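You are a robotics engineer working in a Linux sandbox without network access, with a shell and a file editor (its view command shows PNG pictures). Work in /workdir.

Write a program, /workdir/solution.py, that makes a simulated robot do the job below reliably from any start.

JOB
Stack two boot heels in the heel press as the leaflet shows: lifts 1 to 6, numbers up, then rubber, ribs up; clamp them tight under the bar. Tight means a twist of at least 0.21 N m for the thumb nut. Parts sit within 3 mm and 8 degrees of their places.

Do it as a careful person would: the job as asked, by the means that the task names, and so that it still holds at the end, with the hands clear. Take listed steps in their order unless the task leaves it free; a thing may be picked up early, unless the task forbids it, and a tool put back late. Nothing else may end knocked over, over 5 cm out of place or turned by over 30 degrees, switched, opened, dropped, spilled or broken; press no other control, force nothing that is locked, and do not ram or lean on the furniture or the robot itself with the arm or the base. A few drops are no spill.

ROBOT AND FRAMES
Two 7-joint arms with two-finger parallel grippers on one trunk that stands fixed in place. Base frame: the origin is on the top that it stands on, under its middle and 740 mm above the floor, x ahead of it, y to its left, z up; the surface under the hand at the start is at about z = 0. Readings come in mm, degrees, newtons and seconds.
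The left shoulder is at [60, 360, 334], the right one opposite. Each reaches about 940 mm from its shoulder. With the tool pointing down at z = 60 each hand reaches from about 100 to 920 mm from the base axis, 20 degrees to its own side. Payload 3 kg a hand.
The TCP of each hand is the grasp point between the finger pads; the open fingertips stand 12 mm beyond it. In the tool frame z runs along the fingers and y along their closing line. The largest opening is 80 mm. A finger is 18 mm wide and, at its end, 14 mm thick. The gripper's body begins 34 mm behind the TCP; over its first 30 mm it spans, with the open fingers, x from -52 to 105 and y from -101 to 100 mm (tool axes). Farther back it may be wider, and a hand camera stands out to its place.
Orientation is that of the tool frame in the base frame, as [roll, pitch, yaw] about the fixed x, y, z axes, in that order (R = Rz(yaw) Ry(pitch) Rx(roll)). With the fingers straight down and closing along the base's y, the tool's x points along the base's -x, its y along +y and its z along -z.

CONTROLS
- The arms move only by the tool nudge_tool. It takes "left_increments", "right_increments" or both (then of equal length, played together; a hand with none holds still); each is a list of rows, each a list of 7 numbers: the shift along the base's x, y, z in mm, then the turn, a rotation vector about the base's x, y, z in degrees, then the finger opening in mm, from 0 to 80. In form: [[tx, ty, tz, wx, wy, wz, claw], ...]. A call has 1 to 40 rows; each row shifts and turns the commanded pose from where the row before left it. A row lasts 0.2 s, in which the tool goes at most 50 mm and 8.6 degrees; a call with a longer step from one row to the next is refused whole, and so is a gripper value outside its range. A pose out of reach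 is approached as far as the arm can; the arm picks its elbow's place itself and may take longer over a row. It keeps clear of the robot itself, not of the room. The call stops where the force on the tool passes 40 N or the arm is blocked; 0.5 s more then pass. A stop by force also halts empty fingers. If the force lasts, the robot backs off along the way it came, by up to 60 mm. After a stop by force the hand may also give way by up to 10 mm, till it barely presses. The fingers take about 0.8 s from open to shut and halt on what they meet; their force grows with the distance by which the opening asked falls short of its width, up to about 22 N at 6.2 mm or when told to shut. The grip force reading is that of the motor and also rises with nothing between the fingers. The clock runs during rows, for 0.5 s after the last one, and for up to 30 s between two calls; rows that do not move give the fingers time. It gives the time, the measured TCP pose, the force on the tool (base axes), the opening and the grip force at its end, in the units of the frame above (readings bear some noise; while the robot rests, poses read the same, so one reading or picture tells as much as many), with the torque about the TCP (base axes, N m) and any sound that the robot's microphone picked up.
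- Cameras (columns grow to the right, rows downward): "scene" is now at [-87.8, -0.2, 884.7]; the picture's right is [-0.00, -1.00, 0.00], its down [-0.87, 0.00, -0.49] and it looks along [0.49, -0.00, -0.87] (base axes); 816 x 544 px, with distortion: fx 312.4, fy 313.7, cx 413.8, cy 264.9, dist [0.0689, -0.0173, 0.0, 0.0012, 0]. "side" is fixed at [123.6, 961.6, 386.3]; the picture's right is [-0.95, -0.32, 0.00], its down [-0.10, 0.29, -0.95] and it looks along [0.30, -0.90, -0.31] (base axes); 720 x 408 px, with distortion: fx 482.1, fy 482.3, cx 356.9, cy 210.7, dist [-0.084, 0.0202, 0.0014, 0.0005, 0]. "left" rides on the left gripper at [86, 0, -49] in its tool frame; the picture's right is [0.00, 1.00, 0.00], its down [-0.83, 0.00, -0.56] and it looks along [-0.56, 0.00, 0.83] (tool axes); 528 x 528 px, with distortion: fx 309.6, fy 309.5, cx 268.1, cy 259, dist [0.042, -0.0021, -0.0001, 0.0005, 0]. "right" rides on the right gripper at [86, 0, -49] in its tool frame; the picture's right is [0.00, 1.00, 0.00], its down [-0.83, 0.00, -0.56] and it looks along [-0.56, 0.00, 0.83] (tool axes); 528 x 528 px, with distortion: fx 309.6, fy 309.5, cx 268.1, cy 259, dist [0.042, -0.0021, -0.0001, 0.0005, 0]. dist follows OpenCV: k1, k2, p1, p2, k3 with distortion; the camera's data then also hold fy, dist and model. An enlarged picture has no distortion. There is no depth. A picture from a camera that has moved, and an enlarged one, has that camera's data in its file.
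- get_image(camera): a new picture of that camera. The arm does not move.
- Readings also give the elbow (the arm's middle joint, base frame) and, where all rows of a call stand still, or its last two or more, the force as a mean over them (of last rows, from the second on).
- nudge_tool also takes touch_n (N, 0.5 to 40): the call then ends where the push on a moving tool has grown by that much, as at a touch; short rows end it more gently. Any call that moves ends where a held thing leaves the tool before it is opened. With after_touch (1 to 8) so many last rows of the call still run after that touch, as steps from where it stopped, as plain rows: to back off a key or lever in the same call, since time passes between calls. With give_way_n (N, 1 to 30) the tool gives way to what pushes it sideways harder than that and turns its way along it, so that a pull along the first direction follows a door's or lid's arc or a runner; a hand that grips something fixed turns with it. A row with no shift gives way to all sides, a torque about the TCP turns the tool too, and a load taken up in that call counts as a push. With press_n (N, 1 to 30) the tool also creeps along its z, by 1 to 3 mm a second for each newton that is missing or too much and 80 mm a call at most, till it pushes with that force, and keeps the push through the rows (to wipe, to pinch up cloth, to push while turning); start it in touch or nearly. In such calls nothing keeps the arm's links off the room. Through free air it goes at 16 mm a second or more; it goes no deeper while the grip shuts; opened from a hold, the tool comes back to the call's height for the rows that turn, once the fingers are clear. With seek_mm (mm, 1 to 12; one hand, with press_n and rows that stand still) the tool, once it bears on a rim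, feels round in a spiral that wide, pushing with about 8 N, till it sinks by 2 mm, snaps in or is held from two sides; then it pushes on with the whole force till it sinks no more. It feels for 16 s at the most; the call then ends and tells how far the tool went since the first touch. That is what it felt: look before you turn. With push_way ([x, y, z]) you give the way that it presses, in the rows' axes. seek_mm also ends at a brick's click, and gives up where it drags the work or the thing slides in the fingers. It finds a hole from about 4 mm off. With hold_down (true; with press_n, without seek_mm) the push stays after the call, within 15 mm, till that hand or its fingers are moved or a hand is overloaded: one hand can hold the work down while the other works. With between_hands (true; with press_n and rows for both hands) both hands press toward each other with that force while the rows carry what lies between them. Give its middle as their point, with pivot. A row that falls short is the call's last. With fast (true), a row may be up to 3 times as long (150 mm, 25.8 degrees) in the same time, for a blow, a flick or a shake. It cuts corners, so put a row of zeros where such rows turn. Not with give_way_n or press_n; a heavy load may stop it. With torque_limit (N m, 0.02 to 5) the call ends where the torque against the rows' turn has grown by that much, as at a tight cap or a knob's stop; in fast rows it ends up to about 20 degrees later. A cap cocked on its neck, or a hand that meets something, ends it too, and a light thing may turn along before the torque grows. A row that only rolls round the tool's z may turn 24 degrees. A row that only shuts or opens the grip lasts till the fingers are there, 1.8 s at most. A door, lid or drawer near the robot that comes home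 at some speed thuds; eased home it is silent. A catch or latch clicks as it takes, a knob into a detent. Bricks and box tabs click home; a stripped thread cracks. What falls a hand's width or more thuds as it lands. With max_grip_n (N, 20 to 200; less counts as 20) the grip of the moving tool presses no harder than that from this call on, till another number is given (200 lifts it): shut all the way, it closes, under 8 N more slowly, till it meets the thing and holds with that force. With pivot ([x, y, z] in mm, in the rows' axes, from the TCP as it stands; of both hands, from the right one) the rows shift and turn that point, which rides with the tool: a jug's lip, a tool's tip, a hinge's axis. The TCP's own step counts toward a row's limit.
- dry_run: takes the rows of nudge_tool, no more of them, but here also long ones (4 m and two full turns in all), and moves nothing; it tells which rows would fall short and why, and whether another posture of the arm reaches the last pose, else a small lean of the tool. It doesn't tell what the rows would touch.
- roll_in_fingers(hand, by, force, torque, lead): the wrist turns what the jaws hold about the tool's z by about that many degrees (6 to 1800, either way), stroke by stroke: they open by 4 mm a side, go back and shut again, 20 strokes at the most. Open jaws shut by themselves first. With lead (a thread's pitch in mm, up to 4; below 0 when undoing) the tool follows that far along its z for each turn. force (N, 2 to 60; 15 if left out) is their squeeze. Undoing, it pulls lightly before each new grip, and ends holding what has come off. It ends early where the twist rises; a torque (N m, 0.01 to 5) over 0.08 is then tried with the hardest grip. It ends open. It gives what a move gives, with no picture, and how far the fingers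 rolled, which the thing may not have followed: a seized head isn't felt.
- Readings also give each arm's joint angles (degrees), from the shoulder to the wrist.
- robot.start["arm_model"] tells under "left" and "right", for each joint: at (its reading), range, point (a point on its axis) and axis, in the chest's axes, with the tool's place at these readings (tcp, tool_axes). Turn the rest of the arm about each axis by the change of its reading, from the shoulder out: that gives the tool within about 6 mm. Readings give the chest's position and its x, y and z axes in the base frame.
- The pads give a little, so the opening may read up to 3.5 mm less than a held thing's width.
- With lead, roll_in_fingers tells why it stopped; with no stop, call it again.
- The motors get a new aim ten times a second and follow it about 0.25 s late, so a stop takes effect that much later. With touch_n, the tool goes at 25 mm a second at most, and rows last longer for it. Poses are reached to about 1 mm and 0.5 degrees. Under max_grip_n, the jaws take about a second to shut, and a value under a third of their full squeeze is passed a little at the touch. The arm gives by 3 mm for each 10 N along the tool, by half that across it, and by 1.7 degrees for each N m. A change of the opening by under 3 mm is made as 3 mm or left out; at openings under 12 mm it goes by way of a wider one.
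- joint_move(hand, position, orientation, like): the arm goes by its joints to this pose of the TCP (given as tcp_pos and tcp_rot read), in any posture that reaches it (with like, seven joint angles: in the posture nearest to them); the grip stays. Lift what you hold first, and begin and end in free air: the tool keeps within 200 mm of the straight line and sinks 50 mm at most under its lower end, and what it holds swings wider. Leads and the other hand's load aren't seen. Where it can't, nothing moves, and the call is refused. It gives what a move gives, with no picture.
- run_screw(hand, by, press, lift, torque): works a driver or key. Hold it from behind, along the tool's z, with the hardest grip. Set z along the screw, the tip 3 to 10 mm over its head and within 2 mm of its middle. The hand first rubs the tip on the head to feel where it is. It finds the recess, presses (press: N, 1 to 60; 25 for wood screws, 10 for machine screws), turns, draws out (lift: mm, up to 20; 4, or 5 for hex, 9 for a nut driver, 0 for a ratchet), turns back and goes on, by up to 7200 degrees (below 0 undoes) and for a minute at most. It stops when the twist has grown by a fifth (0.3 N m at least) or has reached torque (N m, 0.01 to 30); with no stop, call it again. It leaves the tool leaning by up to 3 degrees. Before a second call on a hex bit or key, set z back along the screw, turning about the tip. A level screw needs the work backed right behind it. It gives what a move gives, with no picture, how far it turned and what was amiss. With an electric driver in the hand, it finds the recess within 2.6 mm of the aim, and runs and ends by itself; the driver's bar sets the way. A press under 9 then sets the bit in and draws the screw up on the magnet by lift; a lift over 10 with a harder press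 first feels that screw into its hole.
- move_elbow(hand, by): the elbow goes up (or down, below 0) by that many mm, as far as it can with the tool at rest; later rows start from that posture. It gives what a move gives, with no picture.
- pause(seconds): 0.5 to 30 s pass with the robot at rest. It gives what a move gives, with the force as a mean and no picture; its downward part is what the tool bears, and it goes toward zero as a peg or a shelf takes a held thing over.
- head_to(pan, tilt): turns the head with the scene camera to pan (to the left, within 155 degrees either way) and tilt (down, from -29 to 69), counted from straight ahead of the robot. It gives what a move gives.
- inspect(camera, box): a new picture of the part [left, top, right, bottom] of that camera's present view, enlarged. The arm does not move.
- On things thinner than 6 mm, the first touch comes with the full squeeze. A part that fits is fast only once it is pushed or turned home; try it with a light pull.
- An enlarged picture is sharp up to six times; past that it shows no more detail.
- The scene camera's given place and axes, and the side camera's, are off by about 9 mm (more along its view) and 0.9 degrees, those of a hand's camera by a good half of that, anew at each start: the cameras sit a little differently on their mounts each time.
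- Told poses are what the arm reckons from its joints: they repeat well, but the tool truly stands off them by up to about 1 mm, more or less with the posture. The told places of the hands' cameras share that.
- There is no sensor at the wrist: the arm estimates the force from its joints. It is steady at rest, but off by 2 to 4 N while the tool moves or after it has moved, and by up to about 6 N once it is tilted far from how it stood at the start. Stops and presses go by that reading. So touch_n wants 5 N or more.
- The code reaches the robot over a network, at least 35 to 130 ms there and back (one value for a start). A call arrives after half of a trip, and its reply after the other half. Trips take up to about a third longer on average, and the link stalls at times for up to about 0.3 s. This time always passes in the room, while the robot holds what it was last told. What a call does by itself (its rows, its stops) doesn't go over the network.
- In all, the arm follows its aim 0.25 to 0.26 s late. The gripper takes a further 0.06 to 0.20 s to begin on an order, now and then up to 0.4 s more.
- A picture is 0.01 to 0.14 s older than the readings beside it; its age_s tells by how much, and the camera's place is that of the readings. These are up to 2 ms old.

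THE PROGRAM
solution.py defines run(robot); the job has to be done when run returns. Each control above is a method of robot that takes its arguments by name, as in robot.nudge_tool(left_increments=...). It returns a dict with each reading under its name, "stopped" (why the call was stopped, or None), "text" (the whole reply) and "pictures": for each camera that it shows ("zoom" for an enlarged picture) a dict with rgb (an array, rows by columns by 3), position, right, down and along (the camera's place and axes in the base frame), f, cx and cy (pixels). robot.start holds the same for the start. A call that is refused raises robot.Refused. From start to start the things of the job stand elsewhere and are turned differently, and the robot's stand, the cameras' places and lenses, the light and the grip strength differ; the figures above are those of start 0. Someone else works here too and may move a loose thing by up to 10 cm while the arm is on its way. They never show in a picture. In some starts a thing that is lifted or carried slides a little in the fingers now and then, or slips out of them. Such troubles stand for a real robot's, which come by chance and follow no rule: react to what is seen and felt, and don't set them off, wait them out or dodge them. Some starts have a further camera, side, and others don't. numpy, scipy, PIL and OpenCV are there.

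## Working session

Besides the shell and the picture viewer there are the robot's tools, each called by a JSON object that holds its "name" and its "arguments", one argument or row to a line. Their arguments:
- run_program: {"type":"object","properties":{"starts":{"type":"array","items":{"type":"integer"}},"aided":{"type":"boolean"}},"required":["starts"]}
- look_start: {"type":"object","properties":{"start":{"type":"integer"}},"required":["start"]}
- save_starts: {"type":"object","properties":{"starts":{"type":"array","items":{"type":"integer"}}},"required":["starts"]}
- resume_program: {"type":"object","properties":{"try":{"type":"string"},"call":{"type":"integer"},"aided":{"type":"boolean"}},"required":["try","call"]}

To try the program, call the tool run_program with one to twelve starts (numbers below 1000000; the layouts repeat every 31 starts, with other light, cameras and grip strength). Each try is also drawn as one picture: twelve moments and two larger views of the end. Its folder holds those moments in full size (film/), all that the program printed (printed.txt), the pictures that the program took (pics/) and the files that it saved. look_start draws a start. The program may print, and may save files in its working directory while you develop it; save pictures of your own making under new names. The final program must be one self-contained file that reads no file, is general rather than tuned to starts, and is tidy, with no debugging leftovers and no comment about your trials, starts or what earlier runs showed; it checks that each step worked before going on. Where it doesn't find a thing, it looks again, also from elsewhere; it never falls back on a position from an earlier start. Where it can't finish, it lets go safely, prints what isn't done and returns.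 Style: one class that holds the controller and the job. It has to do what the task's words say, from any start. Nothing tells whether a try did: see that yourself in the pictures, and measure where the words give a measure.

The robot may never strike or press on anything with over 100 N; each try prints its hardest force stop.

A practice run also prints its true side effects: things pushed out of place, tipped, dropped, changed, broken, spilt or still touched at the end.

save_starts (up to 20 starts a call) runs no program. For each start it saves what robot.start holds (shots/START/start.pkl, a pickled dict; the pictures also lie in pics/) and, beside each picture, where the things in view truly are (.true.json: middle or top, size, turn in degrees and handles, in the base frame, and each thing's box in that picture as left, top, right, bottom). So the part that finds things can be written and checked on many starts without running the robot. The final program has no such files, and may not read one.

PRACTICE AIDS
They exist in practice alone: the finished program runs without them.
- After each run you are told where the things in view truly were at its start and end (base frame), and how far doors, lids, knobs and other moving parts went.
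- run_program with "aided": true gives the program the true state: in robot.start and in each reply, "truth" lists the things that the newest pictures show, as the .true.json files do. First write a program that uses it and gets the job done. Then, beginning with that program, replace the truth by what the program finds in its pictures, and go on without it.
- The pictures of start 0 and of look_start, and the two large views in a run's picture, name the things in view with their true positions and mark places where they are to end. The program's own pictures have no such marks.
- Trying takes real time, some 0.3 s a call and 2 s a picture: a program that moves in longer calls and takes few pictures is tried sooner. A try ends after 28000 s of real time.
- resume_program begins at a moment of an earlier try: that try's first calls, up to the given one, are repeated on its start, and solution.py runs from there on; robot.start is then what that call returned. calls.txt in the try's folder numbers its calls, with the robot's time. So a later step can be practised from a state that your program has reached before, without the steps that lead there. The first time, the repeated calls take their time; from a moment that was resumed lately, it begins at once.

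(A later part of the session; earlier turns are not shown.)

```bash
cd /workdir/dev; sed -n 1,520p src/b_job.py
```

```text
# ---------------------------------------------------------------------------- the job

CRUISE = 135.0                      # height of the TCP between places
ROOM = 7.0                          # by how much open fingers are wider than a part
PITCH, NUT_RUN = 1.25, 8.0          # of the studs' thread; from its start down to the bar
TIGHT = 0.21                        # N m
LYING = (3, 3, 0, 0, 0, 4)          # how far off a guess may be, for a thing flat on the table
POINT_DOWN = pose(turn=(0, 180, 0))
MEETING = pose((400, 0, 380))       # where one hand takes a part from the other
NEEDED = dict.fromkeys(HEEL, 2) | {"bar": 1, "nut": 2}
SYMMETRY = dict.fromkeys(HEEL, (0,)) | {"bar": (0, 180), "nut": range(0, 360, 20)}


def stance(yaw, lean, place=(0, 0, 0)):
    """A tool pose, pointing down, turned by yaw and leaning so that its camera rises."""
    return pose(place, yaw * UP) @ pose(turn=(0, lean, 0)) @ POINT_DOWN


def tip_depth(lean):
    """How far the fingertips reach below the TCP."""
    return 12 * np.cos(np.radians(lean)) + 9 * abs(np.sin(np.radians(lean)))


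def pinch(kind, yaw, lean, cost, uses, offset=0):
    """A way to hold a thing between the fingers, with their tips just off the table."""
    x, y, _ = carry(pose(turn=-yaw * UP), SHAPES[kind].rim[:, 0]).T
    between = y[abs(x - offset) < 10]
    place = (offset, (between.min() + between.max()) / 2, tip_depth(lean) + 1.3)
    return Record(tool=pose(turn=yaw * UP) @ stance(0, lean, place), width=np.ptp(between), cost=cost, uses=uses)


def dab(kind, yaw, lean):
    """A way to set the fingertips on a thing's top, near its rim."""
    width, _, height = SHAPES[kind].size
    place = (np.sign(lean) * (width / 2 - 10), 0, height + tip_depth(lean) + 1)
    return Record(tool=pose(turn=yaw * UP) @ stance(0, lean, place), width=0, cost=8, uses={"slide"})


def grips(kind):
    """Ways to take a thing, the handiest first, and their uses: to seat it in the press, which
    needs its holes in sight; to carry it elsewhere; or to slide it over the table."""
    ways = []
    if kind == "bar":
        for lean in (10, 20, 30, 42):
            cost = abs(lean - 20) / 8
            ways += [pinch(kind, 0, lean, cost, {"slide"}, offset) for offset in (80, 103)]
            for offset in np.arange(-16, min(60, 91 - lean), 12):
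                holes_hidden = offset > 1.3 * lean - 20
                ways.append(pinch(kind, 0, lean, cost + abs(offset + 4) / 6 + 3 * holes_hidden,
                                  {"seat", "slide"}, offset))
        return sorted(ways, key=lambda way: way.cost)
    if kind == "nut":
        ways += [pinch(kind, 0, lean, lean / 12, {"seat", "carry"}) for lean in (0, 15, 30, 42)]
    else:
        for yaw, lean in product((90, 0, 180, -90), range(-30, 51, 10)):
            uses = {"seat", "carry"} if lean >= -10 else {"carry"}
            ways.append(pinch(kind, yaw, lean, abs(lean - 20) / 8 + 2 * (yaw != 90), uses))
    ways += [dab(kind, yaw, lean) for yaw in ([0] if kind == "nut" else range(0, 360, 30)) for lean in (-20, 30, 42)]
    return sorted(ways, key=lambda way: way.cost)


def snatches(kind, frame):
    """Ways to take a thing from above that lies askew, by two opposite points of its rim."""
    rim, middle, ways = SHAPES[kind].rim, SHAPES[kind].size * UP / 2, []
    for yaw, lean in product(range(0, 360, 15), (-15, 0, 20, 40)):
        tool = inv(frame) @ stance(yaw, lean, carry(frame, middle[None])[0])
        points = carry(inv(tool), rim[:, 0] * (1, 1, 0) + middle)
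        between = np.flatnonzero(abs(points[:, 0]) < 9)
        ends = between[points[between, 1].argsort()[[0, -1]]]
        _, width, rise = abs(points[ends[1]] - points[ends[0]])
        width += 2 * abs(middle @ tool[:3, 1])
        skew = abs(rim[ends, 1] @ tool[:3, 1]).sum() + 2 * rise / width
        if 20 < width < 70 and skew < 0.8:
            place = (0, points[ends, 1].mean(), points[ends, 2].max() - 4)
            ways.append(Record(tool=tool @ pose(place), width=width, cost=15 * skew + abs(lean - 20) / 15,
                               uses={"carry"}))
    return sorted(ways, key=lambda way: way.cost)


def seats():
    """Each part's place in the press, in the leaflet's order."""
    def seat(kind, side, place, entry, slack=2.8):
        """entry: the top of what it goes onto. slack, proud: how far above its place it may
        stop, and does stand. tried: whether a part has been let go there. twists: felt on it."""
        return Record(kind=kind, side=side, frame=pose(place), entry=entry, slack=slack, proud=0.0,
                      tried=False, twists=[])

    height, sides = PLATE_TOP, (1, -1)
    for kind in HEEL:
        size = SHAPES[kind].size
        for side in sides:
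            yield seat(kind, side, (side * HEEL_X, FLAT_EDGE_Y + size[1] / 2, height), PIN_TOP)
        height += size[2]
    yield seat("bar", 0, (0, STUD_Y, height), STUD_TOP)
    for side in sides:
        yield seat("nut", side, (side * STUD_X, STUD_Y, height + SHAPES["bar"].size[2]), STUD_TOP, 11)


GRIPS = {kind: grips(kind) for kind in NEEDED}


class HeelPressJob:
    """Drives both arms and does the job. A step that fails raises RuntimeError."""

    def __init__(self, robot):
        self.robot = robot
        self.now = dict(robot.start)
        self.lenses = {}
        for camera in (*HANDS, "scene"):
            picture = robot.start["pictures"][camera]
            lens = self.lenses[camera] = self.lens_of(picture)
            lens.size, lens.mount = np.array(picture["rgb"].shape[1::-1]), np.eye(4)
            lens.eye = inv(self.carrier(camera)) @ lens.eye
        self.opening, self.slant = dict.fromkeys(HANDS, 80.0), dict.fromkeys(HANDS, UP)
        self.aim = {hand: self.tool(hand) for hand in HANDS}
        self.press = self.home = self.leaflet = self.held = self.trying = None
        self.seats, self.loose, self.placed, self.shunned = list(seats()), [], [], []
        self.surveyed = False
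        self.random = np.random.default_rng(0)

    # ------------------------------------------------------------------------ readings

    def call(self, control, **arguments):
        """Uses a control, keeps its readings, and checks that a held thing is still there."""
        reply = getattr(self.robot, control)(**arguments)
        self.now.update(reply)
        held = self.held
        if held and (self.width(held.hand) < 0.6 * held.width
                     or f"({held.hand} hand): the held thing left" in str(reply.get("stopped"))):
            self.held = None
            raise RuntimeError(f"the {held.kind} slipped out of the fingers")
        return reply

    def tool(self, hand):
        turn = Rotation.from_euler("xyz", self.now[f"{hand}_tcp_rot"], degrees=True)
        return pose(self.now[f"{hand}_tcp_pos"], turn.as_rotvec(degrees=True))

    def joints(self, hand):
        return np.array(self.now[f"{hand}_joint angles"], float)

    def width(self, hand):
        return self.now[f"{hand}_gripper_width"]

    def spheres_now(self, hand):
        """The whole arm as spheres (x, y, z, radius)."""
        spheres = np.r_[ARM_SPHERES, gripper_spheres(self.width(hand))]
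        return np.c_[arm_spheres(hand, self.joints(hand), spheres), spheres[:, 4]]

    # ------------------------------------------------------------------------ the room

    def place_of(self, seat):
        return raised(self.press @ seat.frame, max(0, seat.proud))

    def things(self, apart_from=None):
        """Boxes round the loose parts and those in the press."""
        return ([body(thing.kind, thing.frame) for thing in self.loose if thing is not apart_from]
                + [body(seat.kind, self.place_of(seat)) for seat in self.placed if seat is not apart_from])

    def posts(self):
        """Boxes round the press's studs and pins."""
        posts = [(side * STUD_X, STUD_Y, STUD_TOP, 4) for side in (-1, 1)]
        posts += [(side * HEEL_X + pin * PIN_X, FLAT_EDGE_Y + PIN_INSET, PIN_TOP, 2)
                  for side, pin in product((-1, 1), repeat=2)]
        return [box((x, y, top / 2), (radius, radius, top / 2 + 1), radius, self.press)
                for x, y, top, radius in posts]

    def fixtures(self):
        """Boxes round the press, the leaflet and all that stands behind the work."""
        boxes = [box((900, 0, 135), (450, 1200, 135)), box((720, 0, 500), (100, 1500, 500))]
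        if self.leaflet is not None:
            page, foot = self.leaflet @ pose(turn=(LEAFLET_SLOPE, 0, 0)), self.leaflet[:3, 3]
            boxes = [box((0, 148, -15), (214, 152, 19), 0, page),
                     box((0, 90, 20), (214, 70, 25), 0, self.leaflet),
                     box((foot[0] + 260, 0, 500), (100, 1500, 500)),
                     box((foot[0] + 170, self.press[1, 3] - 950, 135), (200, 500, 135))]
        if self.press is not None:
            boxes += self.posts() + [body("press", self.press)]
        return boxes + ARM_BASES

    def arm_gap(self, hand, joints, others):
        """How clear the arm is of itself, the mast, the room and the other arm: a row for each of
        its postures, a column for each of the other arm's."""
        spheres = np.r_[ARM_SPHERES, HAND_SPHERES[WRIST_SPHERES]]
        centres, links, radii = arm_spheres(hand, joints, spheres), spheres[:, 0], spheres[:, 4]
        inner, outer = np.nonzero((links[:, None] <= 1) & (links >= 4) | (links[:, None] <= 3) & (links == 7))
        own = norm(centres[:, inner] - centres[:, outer], axis=2) - radii[inner] - radii[outer]
        mast = np.hypot(centres[..., 0] + 10, centres[..., 1]) - radii - 45
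        upper = (links >= 2) & (links < 7)
        room = gaps(self.fixtures() + [box((0, 0, 0), (2000, 2000, 20))], centres[:, upper], radii[upper])
        apart = [(cdist(centres.reshape(-1, 3), other) - radii).min(1).reshape(-1, len(radii)) - radii
                 for other in arm_spheres(OTHER[hand], others, spheres)]
        return np.minimum(np.min([own.min(1), mast.min(1), room - 10], 0), np.min(apart, 2) - 8).T

    @staticmethod
    def hand_gap(tools, opening, boxes, load=None):
        """How clear the gripper, with its load, is of the boxes at these tool poses."""
        spheres = gripper_spheres(opening)[:, 1:]
        if load:
            half = SHAPES[load.kind].size / 2
            filling = grid(*[(span - 8, (span - 8) / np.ceil(span / 20)) for span in half[:2]], 0)
            centres = carry(load.hold, filling + half * UP)
            spheres = np.r_[spheres, np.c_[centres, np.full(len(centres), 11)]]
        return gaps(boxes, carry(tools, spheres[:, :3]), spheres[:, 3])

    # ------------------------------------------------------------------------ planning

    def strain(self, hand, joints):
        """How awkward each posture is, with the other arm parked in each of its ways."""
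        slack = np.minimum(joints - JOINT_LOW, JOINT_HIGH - joints)
        awkward = ((joints[:, 2] / 55) ** 2 + (joints[:, 4] / 70) ** 2
                   + np.maximum(0, 14 - slack).sum(1) / 6 + np.maximum(0, 45 - joints[:, 3]) / 8)
        gap, easiest = np.zeros((len(joints), len(PARKED))), awkward.argsort()[:40]
        gap[easiest] = self.arm_gap(hand, joints[easiest], PARKED)
        return np.where(gap > 6, awkward[:, None] + np.maximum(0, 35 - gap) / 6, np.inf)

    def posture(self, hand, high, low=None):
        """The easiest posture at a tool pose from which the arm also gets down to a lower one,
        and its cost, for each way of parking the other arm; None if there is none."""
        joints = solve_joints(hand, high)
        below = joints if low is None else solve_joints(hand, low)
        if not (len(joints) and len(below)):
            return None
        changes = cdist(joints, below)
        costs = np.maximum(self.strain(hand, joints), self.strain(hand, below)[changes.argmin(1)])
        costs += np.maximum(0, changes.min(1, keepdims=True) - 35) / 5
        costs += [0.3 * (not self.parked(OTHER[hand], parking)) for parking in range(len(PARKED))]
        if costs.min() < 20:
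            return Record(joints=joints[costs.argmin(0)], costs=costs.min(0))

    def descents(self, hand, low, opening, boxes, highest=None):
        """The way down to a tool pose, as a list of one or none: along the tool, or else plumb
        and ending at most so much above it."""
        slant = low[:3, 2] / low[2, 2] if highest is None else UP
        heights = np.arange(0, CRUISE - low[2, 3], 3.0)
        tools = pose(np.outer(heights, slant)) @ low
        clear = self.hand_gap(tools, opening, boxes)
        last = np.flatnonzero(clear < (1 if highest is None else 2.5)).max(initial=-1) + 1
        way = 3 * last <= (highest or 0) and self.posture(hand, tools[-1], tools[last])
        if not way:
            return []
        way.hand, way.low, way.stop, way.slant = hand, low, heights[last], slant
        failures = sum(other.hand == hand and near(other.low, low, 12, 12) for other in self.shunned)
        way.costs += np.maximum(0, way.costs - 6)
        way.costs += max(0, 6 - clear[last:].min()) ** 2 / 7 + way.stop / 8 + 5 * failures
        return [way]

    def access(self, thing, frame, highest=None):
        """A function that tells a hand's ways to hold a thing at a pose with its grip of some rank."""
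        boxes = [solid for solid in self.fixtures() + self.things(apart_from=thing)
                 if carry(solid.frame, solid.half[None] * UP)[0, 2] > frame[2, 3] + 3]

        @cache
        def ways(hand, rank):
            grip = GRIPS[thing.kind][rank]
            return [way for turn in SYMMETRY[thing.kind] for way in self.descents(
                hand, frame @ pose(turn=turn * UP) @ grip.tool, grip.width + ROOM, boxes, highest)]
        return ways

    def access_to_seat(self, thing, seat):
        """The same for a seat, where a part may be let go once it is well on its pins or studs."""
        goal = self.press @ seat.frame
        return self.access(thing, goal, max(0.0, seat.entry - 12 - goal[2, 3]))

    @staticmethod
    def transfer(grips, source, target, use="seat"):
        """The best hand, grip and postures to take a thing from one pose to another."""
        best = Record(cost=np.inf)
        for (rank, grip), hand in product(enumerate(grips), HANDS):
            if grip.cost < best.cost and use in grip.uses:
                for pick in source(hand, rank):
                    for put in target(hand, rank):
                        costs = grip.cost + pick.costs + put.costs
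                        if costs.min() < best.cost and (use != "slide" or near(pick.low, put.low, np.inf, 1)):
                            best = Record(hand=hand, grip=grip, pick=pick, put=put, cost=costs.min(),
                                          parking=costs.argmin(), use=use)
        return best

    def free_places(self, thing):
        """Some handy poses on the table with room for a thing."""
        middle, radius = self.press[1, 3], norm(SHAPES[thing.kind].size[:2]) / 2 + 3
        places = pose(grid((180, 10), (300, 10), 0) + (290, middle - 20, 0), -90 * UP)
        clear = gaps(self.fixtures() + self.things(apart_from=thing), places[:, None, :3, 3], radius)
        return scattered(places[clear > 0], (360, middle - 260, 0), 70)

    def slides(self, thing):
        """Some poses that a thing can be slid to: the bar toward the right arm, a small part
        away from what is nearest to it."""
        start, boxes = thing.frame, self.fixtures() + self.things(apart_from=thing)
        outline = SHAPES[thing.kind].rim[::3, 0]
        places = around(start, (180, 60), (40, 20)) if thing.kind == "bar" else around(start, (60, 15), (60, 15))
        sweeps = np.linspace(start, places, 12, axis=1)[:, 2:]
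        clear = gaps([solid for solid in boxes if not solid.skin], carry(sweeps, outline), 3).min(1)
        places = places[(clear > 0) & (gaps(boxes, carry(places, outline), 3) > 0)]
        if thing.kind == "bar":
            return scattered(places, start[:3, 3] + (60, -200, 0), 70)
        outward = abs(places[:, 1, 3] - self.press[1, 3])
        places = places[outward < max(300, abs(start - self.press)[1, 3] + 10)]
        trials = start[:3, 3] + circle(0, 0, 40, 20)
        return scattered(places, 3 * trials[gaps(boxes, trials[:, None], 0).argmax()] - 2 * start[:3, 3], 25)

    def hand_passes(self, slide):
        """Whether the hand stays clear of the press's posts and the arms' bases all along a slide."""
        tools = np.linspace(slide.pick.low, slide.put.low, 12)
        return self.hand_gap(tools, slide.grip.width + ROOM, self.posts() + ARM_BASES).min() > 0

    def plan(self, thing, seat):
        """The transfer of a thing to its seat or, where two are much easier than one, to a free place."""
        source, target = self.access(thing, thing.frame), self.access_to_seat(thing, seat)
        best = self.transfer(GRIPS[thing.kind], source, target)
        least, free = best.cost - 7, [] if thing.kind == "bar" else self.free_places(thing)
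        relays = [(place, "carry", 3) for place in free]
        relays += [(place, "slide", 3 if thing.kind == "bar" else 14) for place in self.slides(thing)]
        relays += [(place @ pose(turn=turn * UP), "carry", 22) for turn in (90, 180, 270) for place in free]
        for place, use, good_enough in relays:
            if least > good_enough:
                halfway = self.access(thing, place)
                first = self.transfer(GRIPS[thing.kind], source, halfway, use)
                if first.cost < least and (use == "carry" or self.hand_passes(first)):
                    if (cost := first.cost + self.transfer(GRIPS[thing.kind], halfway, target).cost) < least:
                        best, least = first, cost - 2
        if best.cost == np.inf:
            raise RuntimeError(f"neither hand can bring the {thing.kind} to the press")
        return best

    def plan_rescue(self, thing):
        """How to lift a part that lies askew and lay it on a free place, so that it falls flat."""
        grips, rim = snatches(thing.kind, thing.frame), SHAPES[thing.kind].rim[:, 0] * (1, 1, 0)
        boxes = self.fixtures() + self.things(apart_from=thing) + [box((0, 0, -50), (2000, 2000, 50))]
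        boxes = [Record(**vars(solid) | {"skin": solid.skin - 2}) for solid in boxes]

        def access(frame, highest):
            return cache(lambda hand, rank: self.descents(hand, frame @ grips[rank].tool,
                                                          grips[rank].width + ROOM, boxes, highest))

        tilt = turn_of(inv(levelled(thing.frame)) @ thing.frame)
        rest = pose(turn=tilt * 50 / max(50, norm(tilt)))
        rest, source = raised(rest, -carry(rest, rim)[:, 2].min()), access(thing.frame, 6)
        plans = [self.transfer(grips, source, access(place @ pose(turn=turn * UP) @ rest, 15), "carry")
                 for place in self.free_places(thing)[:3] for turn in range(0, 360, 180 if thing.kind == "bar" else 60)]
        if all(plan.cost == np.inf for plan in plans):
            raise RuntimeError(f"neither hand gets at the fallen {thing.kind}")
        return min(plans, key=lambda plan: plan.cost)

    def plan_handover(self):
        """How the other hand takes the held part from behind, in the air, and lays it down."""
        held, hand, best = self.held, OTHER[self.held.hand], Record(cost=np.inf)
        over = pose(SHAPES[held.kind].size[2] * UP, (0, 180, 0))
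        places = [self.access(held, place @ pose(turn=turn * UP))
                  for place in self.free_places(held)[:3] for turn in (0, 90, 180, 270)]
        for rank, grip in enumerate(GRIPS[held.kind]):
            crosswise = abs(held.plan.grip.tool[:3, 1] @ grip.tool[:3, 1]) < 0.5
            if not (grip.width and crosswise and 0 < grip.tool[2, 0] < 0.4):
                continue
            put = min((way for ways in places for way in ways(hand, rank)),
                      key=lambda way: way.costs.min(), default=None)
            for spin in range(0, 360, 30) if put else ():
                frame = MEETING @ pose(turn=(90 if hand == "left" else -90, 0, 0)) @ pose(turn=spin * UP)
                low = frame @ over @ grip.tool
                give = self.posture(held.hand, frame @ inv(held.hold))
                take = give and self.posture(hand, low @ pose(-90 * UP), low)
                if take and (cost := give.costs[held.plan.parking] + take.costs.min() + put.costs.min()) < best.cost:
                    best = Record(hand=hand, grip=grip, put=put, use="carry", parking=put.costs.argmin(), cost=cost, over=over,
                                  give=give.joints[held.plan.parking], take=take.joints[take.costs.argmin()])
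        if best.cost == np.inf:
            raise RuntimeError(f"the hands have no room to turn the {held.kind} over")
        return best

    def plan_strokes(self, seat):
        """The hand, grip and posture that give long, easy strokes clockwise on a nut."""
        ways, best = self.access(seat, self.press @ seat.frame, 0), Record(cost=np.inf)
        for (rank, grip), hand in product(enumerate(GRIPS["nut"]), HANDS):
            for first in ways(hand, rank) if grip.width else ():
                costs = first.costs
                for sweep in range(20, 121, 20):
                    turned = first.low @ inv(grip.tool) @ pose(turn=-sweep * UP) @ grip.tool
                    there = [way.costs for way in ways(hand, rank) if near(way.low, turned, 1, 1)]
                    costs = np.maximum(costs, there[0] if there else np.inf)
                    if (cost := grip.cost + costs.min() + 240 / sweep) < best.cost:
                        best = Record(grip=grip, way=first, sweep=sweep, cost=cost, parking=costs.argmin())
        if best.cost == np.inf:
            raise RuntimeError("neither hand has room to turn the nut")
        return best

    def clearance(self, hand, joints):
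        """How clear of everything the arm, its hand and its load are in each of these postures."""
        other_fingers = box((0, 0, -5), (32, 55, 25), 0, self.tool(OTHER[hand]))
        boxes = self.fixtures() + self.things() + [box((0, 0, 0), (2000, 2000, 40)), other_fingers]
        load = self.held if self.held and self.held.hand == hand else None
        return np.minimum(self.arm_gap(hand, joints, self.joints(OTHER[hand])[None])[:, 0],
                          self.hand_gap(tool_at(hand, joints), self.opening[hand], boxes, load))

    def leg_is_clear(self, hand, start, end, margin):
        joints = np.linspace(start, end, 3 + int(abs(end - start).max() / 4))
        tips = tool_at(hand, joints)[:, :3, 3]
        return (norm(tips - np.linspace(tips[0], tips[-1], len(tips)), axis=1).max() < 150
                and tips[:, 2].min() > tips[[0, -1], 2].min() - 30
                and self.clearance(hand, joints).min() > margin)

    def stopovers(self, hand, ends, margin):
        """Clear postures for a way between two others: upright ones, and such farther ahead at each end."""
        line, (fold, share) = np.linspace(*ends, 400), self.random.random((2, 400, 1))
        upright = np.c_[line[:, 0] + 0.8 * line[:, 2], (0, 0, 120, 0, 60) + fold * (-40, 0, 30, 0, 20), line[:, 6]]
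        groups = [line + np.minimum(1.4 * share, 1) * (upright - line) + self.random.normal(0, 10, (400, 7))]
        for end, tool in zip(ends, tool_at(hand, ends)):
            shifts = product((0, 90, 200), [0], (60, 200))
            joints = np.concatenate([solve_joints(hand, pose(shift) @ tool) for shift in shifts])
            groups.append(joints[norm(joints - end, axis=1).argsort()[:60]])
        groups = [np.clip(group, JOINT_LOW, JOINT_HIGH) for group in groups if len(group)]
        return np.concatenate([self.random.permutation(group[self.clearance(hand, group) > margin])[:50]
                               for group in groups])

    def route(self, hand, goal, direct):
        """Postures that lead to the goal by clear legs, if any: the shortest way through scattered ones."""
        ends = np.array([self.joints(hand), goal])
        margin = min(20, self.clearance(hand, ends).min() - 3)
        if direct and self.leg_is_clear(hand, *ends, margin):
            return [goal]
        nodes = np.r_[ends, self.stopovers(hand, ends, margin + 10)]
        lengths, checked = norm(nodes[:, None] - nodes, axis=2) + 25, set()
        lengths[0, 1] = lengths[1, 0] = 0
        for _ in range(900):
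            toward_goal = dijkstra(lengths, indices=1, return_predecessors=True)[1]
            if toward_goal[0] < 0:
                break
            path = [0]
            while path[-1] != 1:
                path.append(toward_goal[path[-1]])
            for leg in zip(path, path[1:]):
                if leg not in checked and not self.leg_is_clear(hand, *nodes[list(leg)], margin):
                    lengths[leg] = lengths[leg[::-1]] = 0
                    break
                checked.add(leg)
            else:
                return nodes[path[1:]]
        return []

    # ------------------------------------------------------------------------ moving

    def nudge(self, hand, rows, **options):
        rows = [[*map(float, row), float(self.opening[hand])] for row in rows]
        return self.call("nudge_tool", **{f"{hand}_increments": rows}, **options)

    def glide(self, hand, goal, step=25.0, settle=2, **options):
        """Moves the tool in a straight line. Tells whether it arrived."""
        start = self.aim[hand]
        change = np.r_[goal[:3, 3] - start[:3, 3], turn_of(goal @ inv(start))]
        parts = int(np.clip(np.ceil(max(norm(change[:3]) / step, norm(change[3:]) / 7.5)), 1, 38))
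        stopped = self.nudge(hand, [change / parts] * parts + [np.zeros(6)] * settle, **options)["stopped"]
        if not (stopped or options or near(self.tool(hand), goal, 4, 3)):
            stopped = self.nudge(hand, np.zeros((3, 6)))["stopped"]
        arrived = not stopped and near(self.tool(hand), goal, 4, 3)
        self.aim[hand] = goal if arrived else self.tool(hand)
        return arrived

    def move(self, hand, goal, **options):
        """The same, where the tool has to arrive."""
        if not self.glide(hand, goal, **options):
            raise RuntimeError(f"the {hand} hand did not get there ({self.now['stopped'] or 'out of reach'})")

    def set_fingers(self, hand, opening):
        self.opening[hand] = min(opening, 80)
        self.nudge(hand, np.zeros((2, 6)))

    def hop(self, hand, joints):
        """Takes an arm to a posture in one move of its joints. Tells whether the robot found a way."""
        tool = tool_at(hand, joints)
        angles = Rotation.from_matrix(tool[:3, :3]).as_euler("xyz", degrees=True)
        try:
            stopped = self.call("joint_move", hand=hand, position=tool[:3, 3].tolist(),
                                orientation=angles.tolist(), like=joints.tolist())["stopped"]
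        except self.robot.Refused:
            return False
        self.aim[hand] = self.tool(hand) if stopped else tool
        if stopped:
            raise RuntimeError(f"the {hand} arm was stopped: {stopped}")
        return True

    def swing(self, hand, goal):
        """Takes an arm to a posture by a clear route."""
        for attempt in range(5):
            route = self.route(hand, goal, direct=attempt == 0)
            if len(route) and all(self.hop(hand, joints) for joints in route):
                return
        raise RuntimeError(f"no clear way for the {hand} arm")

    def rise(self, hand):
        """Takes the hand back up the way that it came down; by its joints, if it sticks on that way."""
        tool, slant, self.slant[hand] = self.aim[hand], self.slant[hand], UP
        goal = pose((CRUISE - tool[2, 3]) * slant) @ tool
        if tool[2, 3] < CRUISE - 20 and not self.glide(hand, goal, step=15) and self.aim[hand][2, 3] < CRUISE - 20:
            joints = solve_joints(hand, goal)
            if self.now["stopped"] or not len(joints):
                raise RuntimeError(f"the {hand} hand does not come up")
            self.swing(hand, joints[norm(joints - self.joints(hand), axis=1).argmin()])

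    def travel(self, hand, goal):
        self.rise(hand)
        self.swing(hand, goal)

    def parked(self, hand, parking=slice(None)):
        return (abs(PARKED[parking] - self.joints(hand)).max(-1) < 18).any()

    def park(self, hand):
        if not self.parked(hand):
            self.travel(hand, PARKED[0])

    def reach(self, hand, way, parking):
        """Takes an arm to a planned posture, once the other arm is parked as the plan has it."""
        if not self.parked(OTHER[hand], parking):
            if not self.held:
                self.park(hand)
            self.travel(OTHER[hand], PARKED[parking])
        self.travel(hand, way.joints[parking])

    # ------------------------------------------------------------------------ looking

    @staticmethod
    def lens_of(picture):
```

```bash
cd /workdir/dev; sed -n 520,860p src/b_job.py
```

```text
    def lens_of(picture):
        axes = Rotation.from_matrix(np.c_[picture["right"], picture["down"], picture["along"]])
        return Record(eye=pose(picture["position"], axes.as_rotvec(degrees=True)), focal=picture["f"],
                      centre=np.array([picture["cx"], picture["cy"]]))

    def carrier(self, camera):
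        return self.tool(camera) if camera in HANDS else np.eye(4)

    def look(self, camera, centre=None, radius=None):
        """A new picture: the whole view, or the part of it round a point."""
        lens = self.lenses[camera]
        middle, half = lens.size / 2, lens.size / 2
        if centre is not None:
            pixel, scale = project(lens, carry(inv(self.carrier(camera)), centre[None]))
            half = half * min(1, radius / scale[0] / half.min())
            middle = np.clip(pixel[0], half, lens.size - half)
        corners = np.r_[middle - half, middle + half].round().astype(int).tolist()
        picture = self.call("inspect", camera=camera, box=corners)["pictures"]["zoom"]
        shot = self.lens_of(picture)
        shot.eye = shot.eye @ lens.mount
        shot.image = picture["rgb"].astype(np.float32)
        shot.slopes = slopes(shot.image, 1.0)
        shot.spheres = np.concatenate([self.spheres_now(hand) for hand in HANDS if hand != camera])
        if camera in HANDS:
            fingers = gripper_spheres(self.width(camera))[len(HAND_SPHERES):]
            shot.spheres = np.r_[shot.spheres, np.c_[carry(self.tool(camera), fingers[:, 1:4]), fingers[:, 4]]]
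        return shot

    def viewpoint(self, hand, target, distance, yaw, lean):
        """A posture in which the hand's camera looks at a point, or None."""
        tool = stance(yaw, lean)
        tool[:3, 3] = target - carry(tool @ self.lenses[hand].eye, distance * UP[None])[0]
        if self.hand_gap(tool, 80, self.fixtures()) > 25:
            return self.posture(hand, tool)

    def look_from(self, hand, view, target, radius):
        """A picture from a viewpoint, or None if the arm does not get there."""
        try:
            self.reach(hand, view, view.costs.argmin())
        except RuntimeError:
            return None
        self.set_fingers(hand, 80)
        return self.look(hand, target, radius)

    def look_over(self, target, distance=280):
        """A picture of a place from whichever hand sees it best, or None."""
        views = [(view.costs.min() + abs(lean - 30) / 10, hand, view)
                 for hand, yaw, lean in product(HANDS, range(-90, 91, 45), (30, 10))
                 if (view := self.viewpoint(hand, target, distance, yaw, lean))]
        for _, hand, view in sorted(views, key=lambda view: view[0])[:3]:
            if shot := self.look_from(hand, view, target, 0.6 * distance):
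                return shot
        return None

    def sight_press(self, shot, guess, span, spread=(3, 3, 6, 1, 1, 2)):
        """The press as a picture shows it, searched for within span of the guess, or None. Once the
        bar hides most of the plate, the bar has the last word."""
        if span > 20:
            guess = search(shot, "press", around(guess, (span, 7), (span, 7), yaw=(36, 4)), 7)
        if span:
            guess = search(shot, "press", around(guess, (16, 2), (16, 2), yaw=(5, 1)), 2)
        load = [body(self.held.kind, self.tool(self.held.hand) @ self.held.hold)] if self.held else []
        stacks = [body(seat.kind, guess @ inv(self.press) @ self.place_of(seat)) for seat in self.placed]
        plate = fit(shot, "press", guess, spread, load + stacks)
        seen = plate.frame if plate.match > 0.7 and plate.seen > (0.3 if span else 0.14) else None
        for seat in (seat for seat in self.placed if seat.kind == "bar"):
            bar = fit(shot, "bar", guess @ seat.frame, spread, load)
            if bar.seen > 0.25 and bar.match > 0.75 and (seen is None or not near(seen @ seat.frame, bar.frame, 1.8, 1)):
                seen = bar.frame @ inv(seat.frame)
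        return seen

    def find_press(self):
        """Finds the press with the head's camera, giving that sighting, else with the hands' cameras."""
        whole = self.look("scene")
        for y in (200, 400, 0):
            guess = search(whole, "press", around(pose((240, y, 0), -90 * UP), (160, 8), (120, 8), yaw=(40, 5)), 8)
            shot = self.look("scene", guess[:3, 3], 170)
            self.press = self.sight_press(shot, guess, 20)
            if self.press is not None:
                return [(shot, fit(shot, "press", levelled(self.press), (3, 3, 12, 0, 0, 2), reach=4).frame)]
        for y in (400, 200, 0, -200):
            shot = self.look_over(np.array([240.0, y, 0]), 400)
            self.press = shot and self.sight_press(shot, pose((240, y, 0), -90 * UP), 140)
            if self.press is not None:
                return []
        raise RuntimeError("the press is nowhere to be seen")

    def find_leaflet(self):
        guess = pose((540, self.press[1, 3], 4), -90 * UP)
        shot = self.look("scene", guess[:3, 3] + (60, 0, 100), 290)
        self.leaflet = search(shot, "leaflet", around(guess, (180, 6), (114, 6), yaw=(12, 2)), 6)

    def correct_mount(self, camera, sightings, spread):
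        """Finds how a camera sits on its mount, and where the press stands, from views of the press."""
        lens, corners = self.lenses[camera], np.array(rectangle(232, 96, PLATE_TOP))

        def unpack(x):
            return pose(x[:3], x[3:6]), self.press @ pose((*x[6:8], 0), x[8] * UP)

        def misfit(x):
            mount, press = unpack(x)
            errors = []
            for shot, seen in sightings:
                pixels, scale = project(shot, carry(seen, corners))
                moved = shot.eye @ inv(mount) @ inv(shot.eye) @ press
                errors.append((project(shot, carry(moved, corners))[0] - pixels) * scale[:, None] / 0.4)
            return np.r_[np.ravel(errors), x / spread]

        mount, self.press = unpack(least_squares(misfit, np.zeros(9)).x)
        lens.mount = lens.mount @ mount

    def calibrate(self, from_head):
        """Ties each camera to the arms by looking at the press from several sides."""
        self.press, doubt = levelled(self.press), 20
        for hand in HANDS:
            target = self.press[:3, 3] + PLATE_TOP * UP
            views = []
            for yaw in range(-120, 121, 20):
                choices = (self.viewpoint(hand, target, 240, yaw, lean) for lean in (10, 25, 45))
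                views += islice((view for view in choices if view and view.costs.min() < 4), 1)
            sightings = []
            for index in sorted({0, len(views) // 2, len(views) - 1} if views else ()):
                shot = self.look_from(hand, views[index], target, 140)
                seen = shot and self.sight_press(shot, self.press, 42)
                if seen is not None:
                    sightings.append((shot, seen))
            if sightings:
                self.correct_mount(hand, sightings, (5, 5, 5, 0.5, 0.5, 0.5, doubt, doubt, doubt / 5))
                doubt = 1
            self.park(hand)
        self.correct_mount("scene", from_head, (9, 9, 12, 0.9, 0.9, 0.9, 0.1, 0.1, 0.02))

    def identify(self, shot, spot):
        """The part that lies at a coloured spot, told by its colour, size and holes, or None."""
        colour, fits = colour_of(shot, spot + 9 * UP, 12), []
        for kind in NEEDED:
            if SHAPES[kind].colour == colour:
                turns = 0 if kind == "nut" else (176, 8)
                guess = search(shot, kind, around(pose(spot), (10, 2), (10, 2), yaw=turns), 2)
                fits.append(fit(shot, kind, guess, LYING))
        best = max(fits, key=merit, default=None)
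        return best if best and self.convincing(best, seen=0.7) else None

    @staticmethod
    def convincing(found, seen=0.3, holes=0.55):
        least = {"bar": 0.4, "nut": 0.6, "rubber": 0.65 - found.holes / 8}.get(found.kind, 0.75)
        return found.seen > seen and found.match > least and found.holes >= holes

    def forget(self, frame):
        self.loose = [thing for thing in self.loose if norm(thing.frame[:2, 3] - frame[:2, 3]) > 20]

    def note(self, found):
        self.forget(found.frame)
        self.loose.append(found)

    def scan(self, shot, centre, span):
        """Brings the list of loose parts up to date with a picture."""
        blockers = self.fixtures()[:2] + [body(seat.kind, self.place_of(seat)) for seat in self.placed]
        ring = np.array(circle(0, 0, 8, 40))
        self.loose = [thing for thing in self.loose if thing.kind == "bar"
                      or abs(thing.frame[:3, 3] - centre).max() > span - 40
                      or not visible(shot, carry(thing.frame, ring), blockers).all()]
        for spot in coloured_spots(shot, centre, span, blockers):
            if found := self.identify(shot, spot):
                self.note(found)

    def scan_for_bar(self, shot, centre):
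        guess = search(shot, "bar", around(pose(centre, -90 * UP), (112, 4), (112, 4), yaw=(44, 2)), 4)
        found = fit(shot, "bar", guess, LYING)
        if self.convincing(found, seen=0.6):
            self.loose = [thing for thing in self.loose if thing.kind != "bar"] + [found]

    def missing(self):
        known = [thing.kind for thing in self.loose + self.placed]
        return [kind for kind, number in NEEDED.items() if known.count(kind) < number]

    def check_press(self):
        """Finds the press anew, from above."""
        shot = self.look_over(self.press[:3, 3], 300)
        return shot and (self.update_press(shot, span=120) or self.update_press(shot))

    def survey(self):
        """Looks the table over with the head's camera, then with the hands' while parts are missing."""
        if self.loose:
            self.check_press()
        for hand in HANDS:
            self.park(hand)
        middle = self.press[:3, 3] * (1, 1, 0)
        behind = middle + (110, 0, 0)
        if "bar" in self.missing():
            self.scan_for_bar(self.look("scene", behind, 200), behind)
        for x, y in product((190, 420), (-280, 0, 280)):
            centre = np.array([x, middle[1] + y, 0])
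            shot = self.look("scene", centre, 200)
            self.scan(shot, centre, 210)
        whole = self.look("scene")
        places = [np.array([x, middle[1] + y, 0.0]) for x, y in product((170, 310, 450), range(-320, 321, 160))]
        patch = grid((80, 20), (80, 20), 0)
        for centre in sorted(places, key=lambda place: visible(whole, place + patch).mean()):
            if not self.missing():
                break
            if shot := self.look_over(centre):
                self.scan(shot, centre, 190)
                if "bar" in self.missing():
                    self.scan_for_bar(shot, centre)
        self.surveyed = True

    # ------------------------------------------------------------------------ handling

    def approach(self, thing, plan):
        """Brings the hand over a thing on the table, and gives what a close look shows of it."""
        hand, grip, way = plan.hand, plan.grip, plan.pick
        self.trying = way
        self.reach(hand, way, plan.parking)
        self.opening[hand], self.slant[hand] = grip.width + ROOM, way.slant
        length = SHAPES[thing.kind].size[0]
        self.move(hand, pose(max(45, length / 2) * way.slant) @ way.low)
        shot = self.look(hand, thing.frame[:3, 3], 50 + length / 2)
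        turns = 0 if thing.kind == "nut" else (6, 1.5)
        guess = search(shot, thing.kind, around(way.low @ inv(grip.tool), (10, 2), (10, 2), yaw=turns), 2)
        found = fit(shot, thing.kind, guess, (3, 3, 0.7, 0, 0, 4 * bool(turns)))
        found.frame[2, 3] = thing.frame[2, 3]
        if not self.convincing(found, holes=0.4):
            propped = around(raised(guess, 6), (6, 2), (6, 2), (4, 4), (16, 4), (16, 4))
            found = fit(shot, thing.kind, search(shot, thing.kind, propped, 2), (2, 2, 2, 4, 4, 3))
        self.forget(thing.frame)
        if not self.convincing(found, holes=0.4):
            raise RuntimeError(f"the {thing.kind} is no longer where it lay")
        self.loose.append(found)
        if norm(found.frame[:2, 3] - thing.frame[:2, 3]) > 8:
            raise RuntimeError(f"the {thing.kind} has shifted")
        found.face_down = face_down(shot, found)
        low = found.frame @ grip.tool
        self.move(hand, pose(20 * way.slant) @ low)
        if not self.glide(hand, low, step=4, touch_n=7) and self.tool(hand)[2, 3] > low[2, 3] + 2.5:
            raise RuntimeError(f"a finger met something beside the {thing.kind}")
        return found

    def close_on(self, kind, frame, plan):
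        """Shuts the fingers on a thing at a pose. Tells whether they hold it."""
        hand, width = plan.hand, plan.grip.width
        self.set_fingers(hand, 0)
        holding = 0.88 * width < self.width(hand) < width + 2
        if holding:
            self.held = Record(kind=kind, hand=hand, width=width, plan=plan, hold=inv(self.tool(hand)) @ frame)
        return holding

    def sight_held(self, shot):
        """Measures how the held thing sits in the fingers."""
        kind, tool = self.held.kind, self.tool(self.held.hand)
        spread = {"nut": (2, 2, 1, 2, 2, 0), "bar": (3, 1, 1.5, 1.5, 3, 1.5)}.get(kind, (2, 2, 1.5, 4, 4, 3))
        found = fit(shot, kind, tool @ self.held.hold, np.divide(spread, (2, 2, 3, 6, 6, 2)), reach=2)
        if merit(found) < 1.3:
            slips = around(tool, (14, 2), 0, (4, 2), 0, (40, 4), (12, 4)) @ self.held.hold
            for guess in (found.frame, search(shot, kind, slips, 2)):
                other = fit(shot, kind, guess, spread)
                if self.convincing(other, holes=0) and merit(other) > merit(found) + 0.08:
                    found = other
        if not self.convincing(found, holes=0):
            raise RuntimeError(f"the {kind} does not sit as it should in the fingers")
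        self.held.hold = inv(tool) @ found.frame

    def sight_both(self, hand):
        """Measures the held thing and the press in one picture, stepping aside if it hides the press."""
        here = self.tool(hand)
        for aside in (0, -40, 40):
            if aside:
                self.glide(hand, pose(aside * self.press[:3, 1]) @ raised(here, max(0, CRUISE - here[2, 3])))
            shot = self.look(hand)
            self.sight_held(shot)
            if self.update_press(shot) or self.update_press(shot, span=120):
                return
        raise RuntimeError("the press is out of sight")

    def let_go(self, hand):
        """Opens the fingers and takes the hand up."""
        width, self.held = self.held.width if self.held else self.width(hand), None
        self.set_fingers(hand, width + ROOM)
        self.rise(hand)

    def look_again(self, hand, kind, place):
        """Looks how a thing lies that the hand has just left on the table."""
        self.rise(hand)
        shot = self.look(hand)
        if kind == "bar":
            self.scan_for_bar(shot, place[:3, 3])
        else:
            self.scan(shot, place[:3, 3], 70)

    def slide(self, thing, plan):
        """Slides a thing over the table to a free place, between the fingers or under their tips."""
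        hand, place, self.held = plan.hand, plan.put.low @ inv(plan.grip.tool), None
        options = {} if plan.grip.width else {"press_n": 8, "push_way": [0, 0, -1]}
        if options:
            self.glide(hand, self.aim[hand], settle=5, **options)
        self.glide(hand, pose((place - thing.frame)[:3, 3]) @ self.aim[hand], step=4, **options)
        self.loose.append(Record(kind=thing.kind, frame=place))
        self.shunned.append(plan.pick)
        if not options:
            self.set_fingers(hand, plan.grip.width + ROOM)
        self.glide(hand, raised(self.aim[hand], 8))
        self.look_again(hand, thing.kind, place)

    def set_down(self):
        """Carries the held thing to its planned place on the table, else back to where it lay."""
        hand, kind, plan = self.held.hand, self.held.kind, self.held.plan
        way = plan.put if plan.use == "carry" else plan.pick
        self.reach(hand, way, plan.parking)
        self.slant[hand] = way.slant
        self.move(hand, pose(30 * way.slant) @ way.low)
        self.glide(hand, raised(way.low, 0.5), step=4, touch_n=7)
        self.let_go(hand)
        self.look_again(hand, kind, way.low @ inv(plan.grip.tool))

    def turn_over(self):
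        """Lays the held part down with its other face up, by way of the other hand."""
        giver, kind, plan = self.held.hand, self.held.kind, self.plan_handover()
        say("handover", plan.cost, plan.give.round(), plan.take.round(), plan.put.low[:2, 3]) #DEV
        self.travel(giver, plan.give)
        self.sight_held(self.look(giver))
        frame = self.tool(giver) @ self.held.hold @ plan.over
        low = frame @ plan.grip.tool @ pose(UP)
        self.travel(plan.hand, plan.take)
        self.opening[plan.hand] = plan.grip.width + 2 * ROOM
        self.move(plan.hand, low @ pose(-25 * UP))
        self.glide(plan.hand, low, step=4, touch_n=7)
        leaving = giver if self.close_on(kind, frame, plan) else plan.hand
        self.set_fingers(leaving, 80)
        self.glide(leaving, self.aim[leaving] @ pose(-90 * UP), step=12)
        self.set_down()

    def thread(self, seat, plan):
        """Lowers the held part onto its pins or studs, as far as the hand can follow it."""
        hand, way = plan.hand, plan.put
        target = inv(self.press) @ way.low @ inv(plan.grip.tool)
        bottom = target[2, 3] + way.stop
        low_enough = max(bottom + seat.slack, PIN_TOP - 10)

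        def tool_for(height):
            tool = raised(self.press @ target, height - target[2, 3]) @ inv(self.held.hold)
            if not near(tool, raised(way.low, height - target[2, 3]), 12, 12):
```

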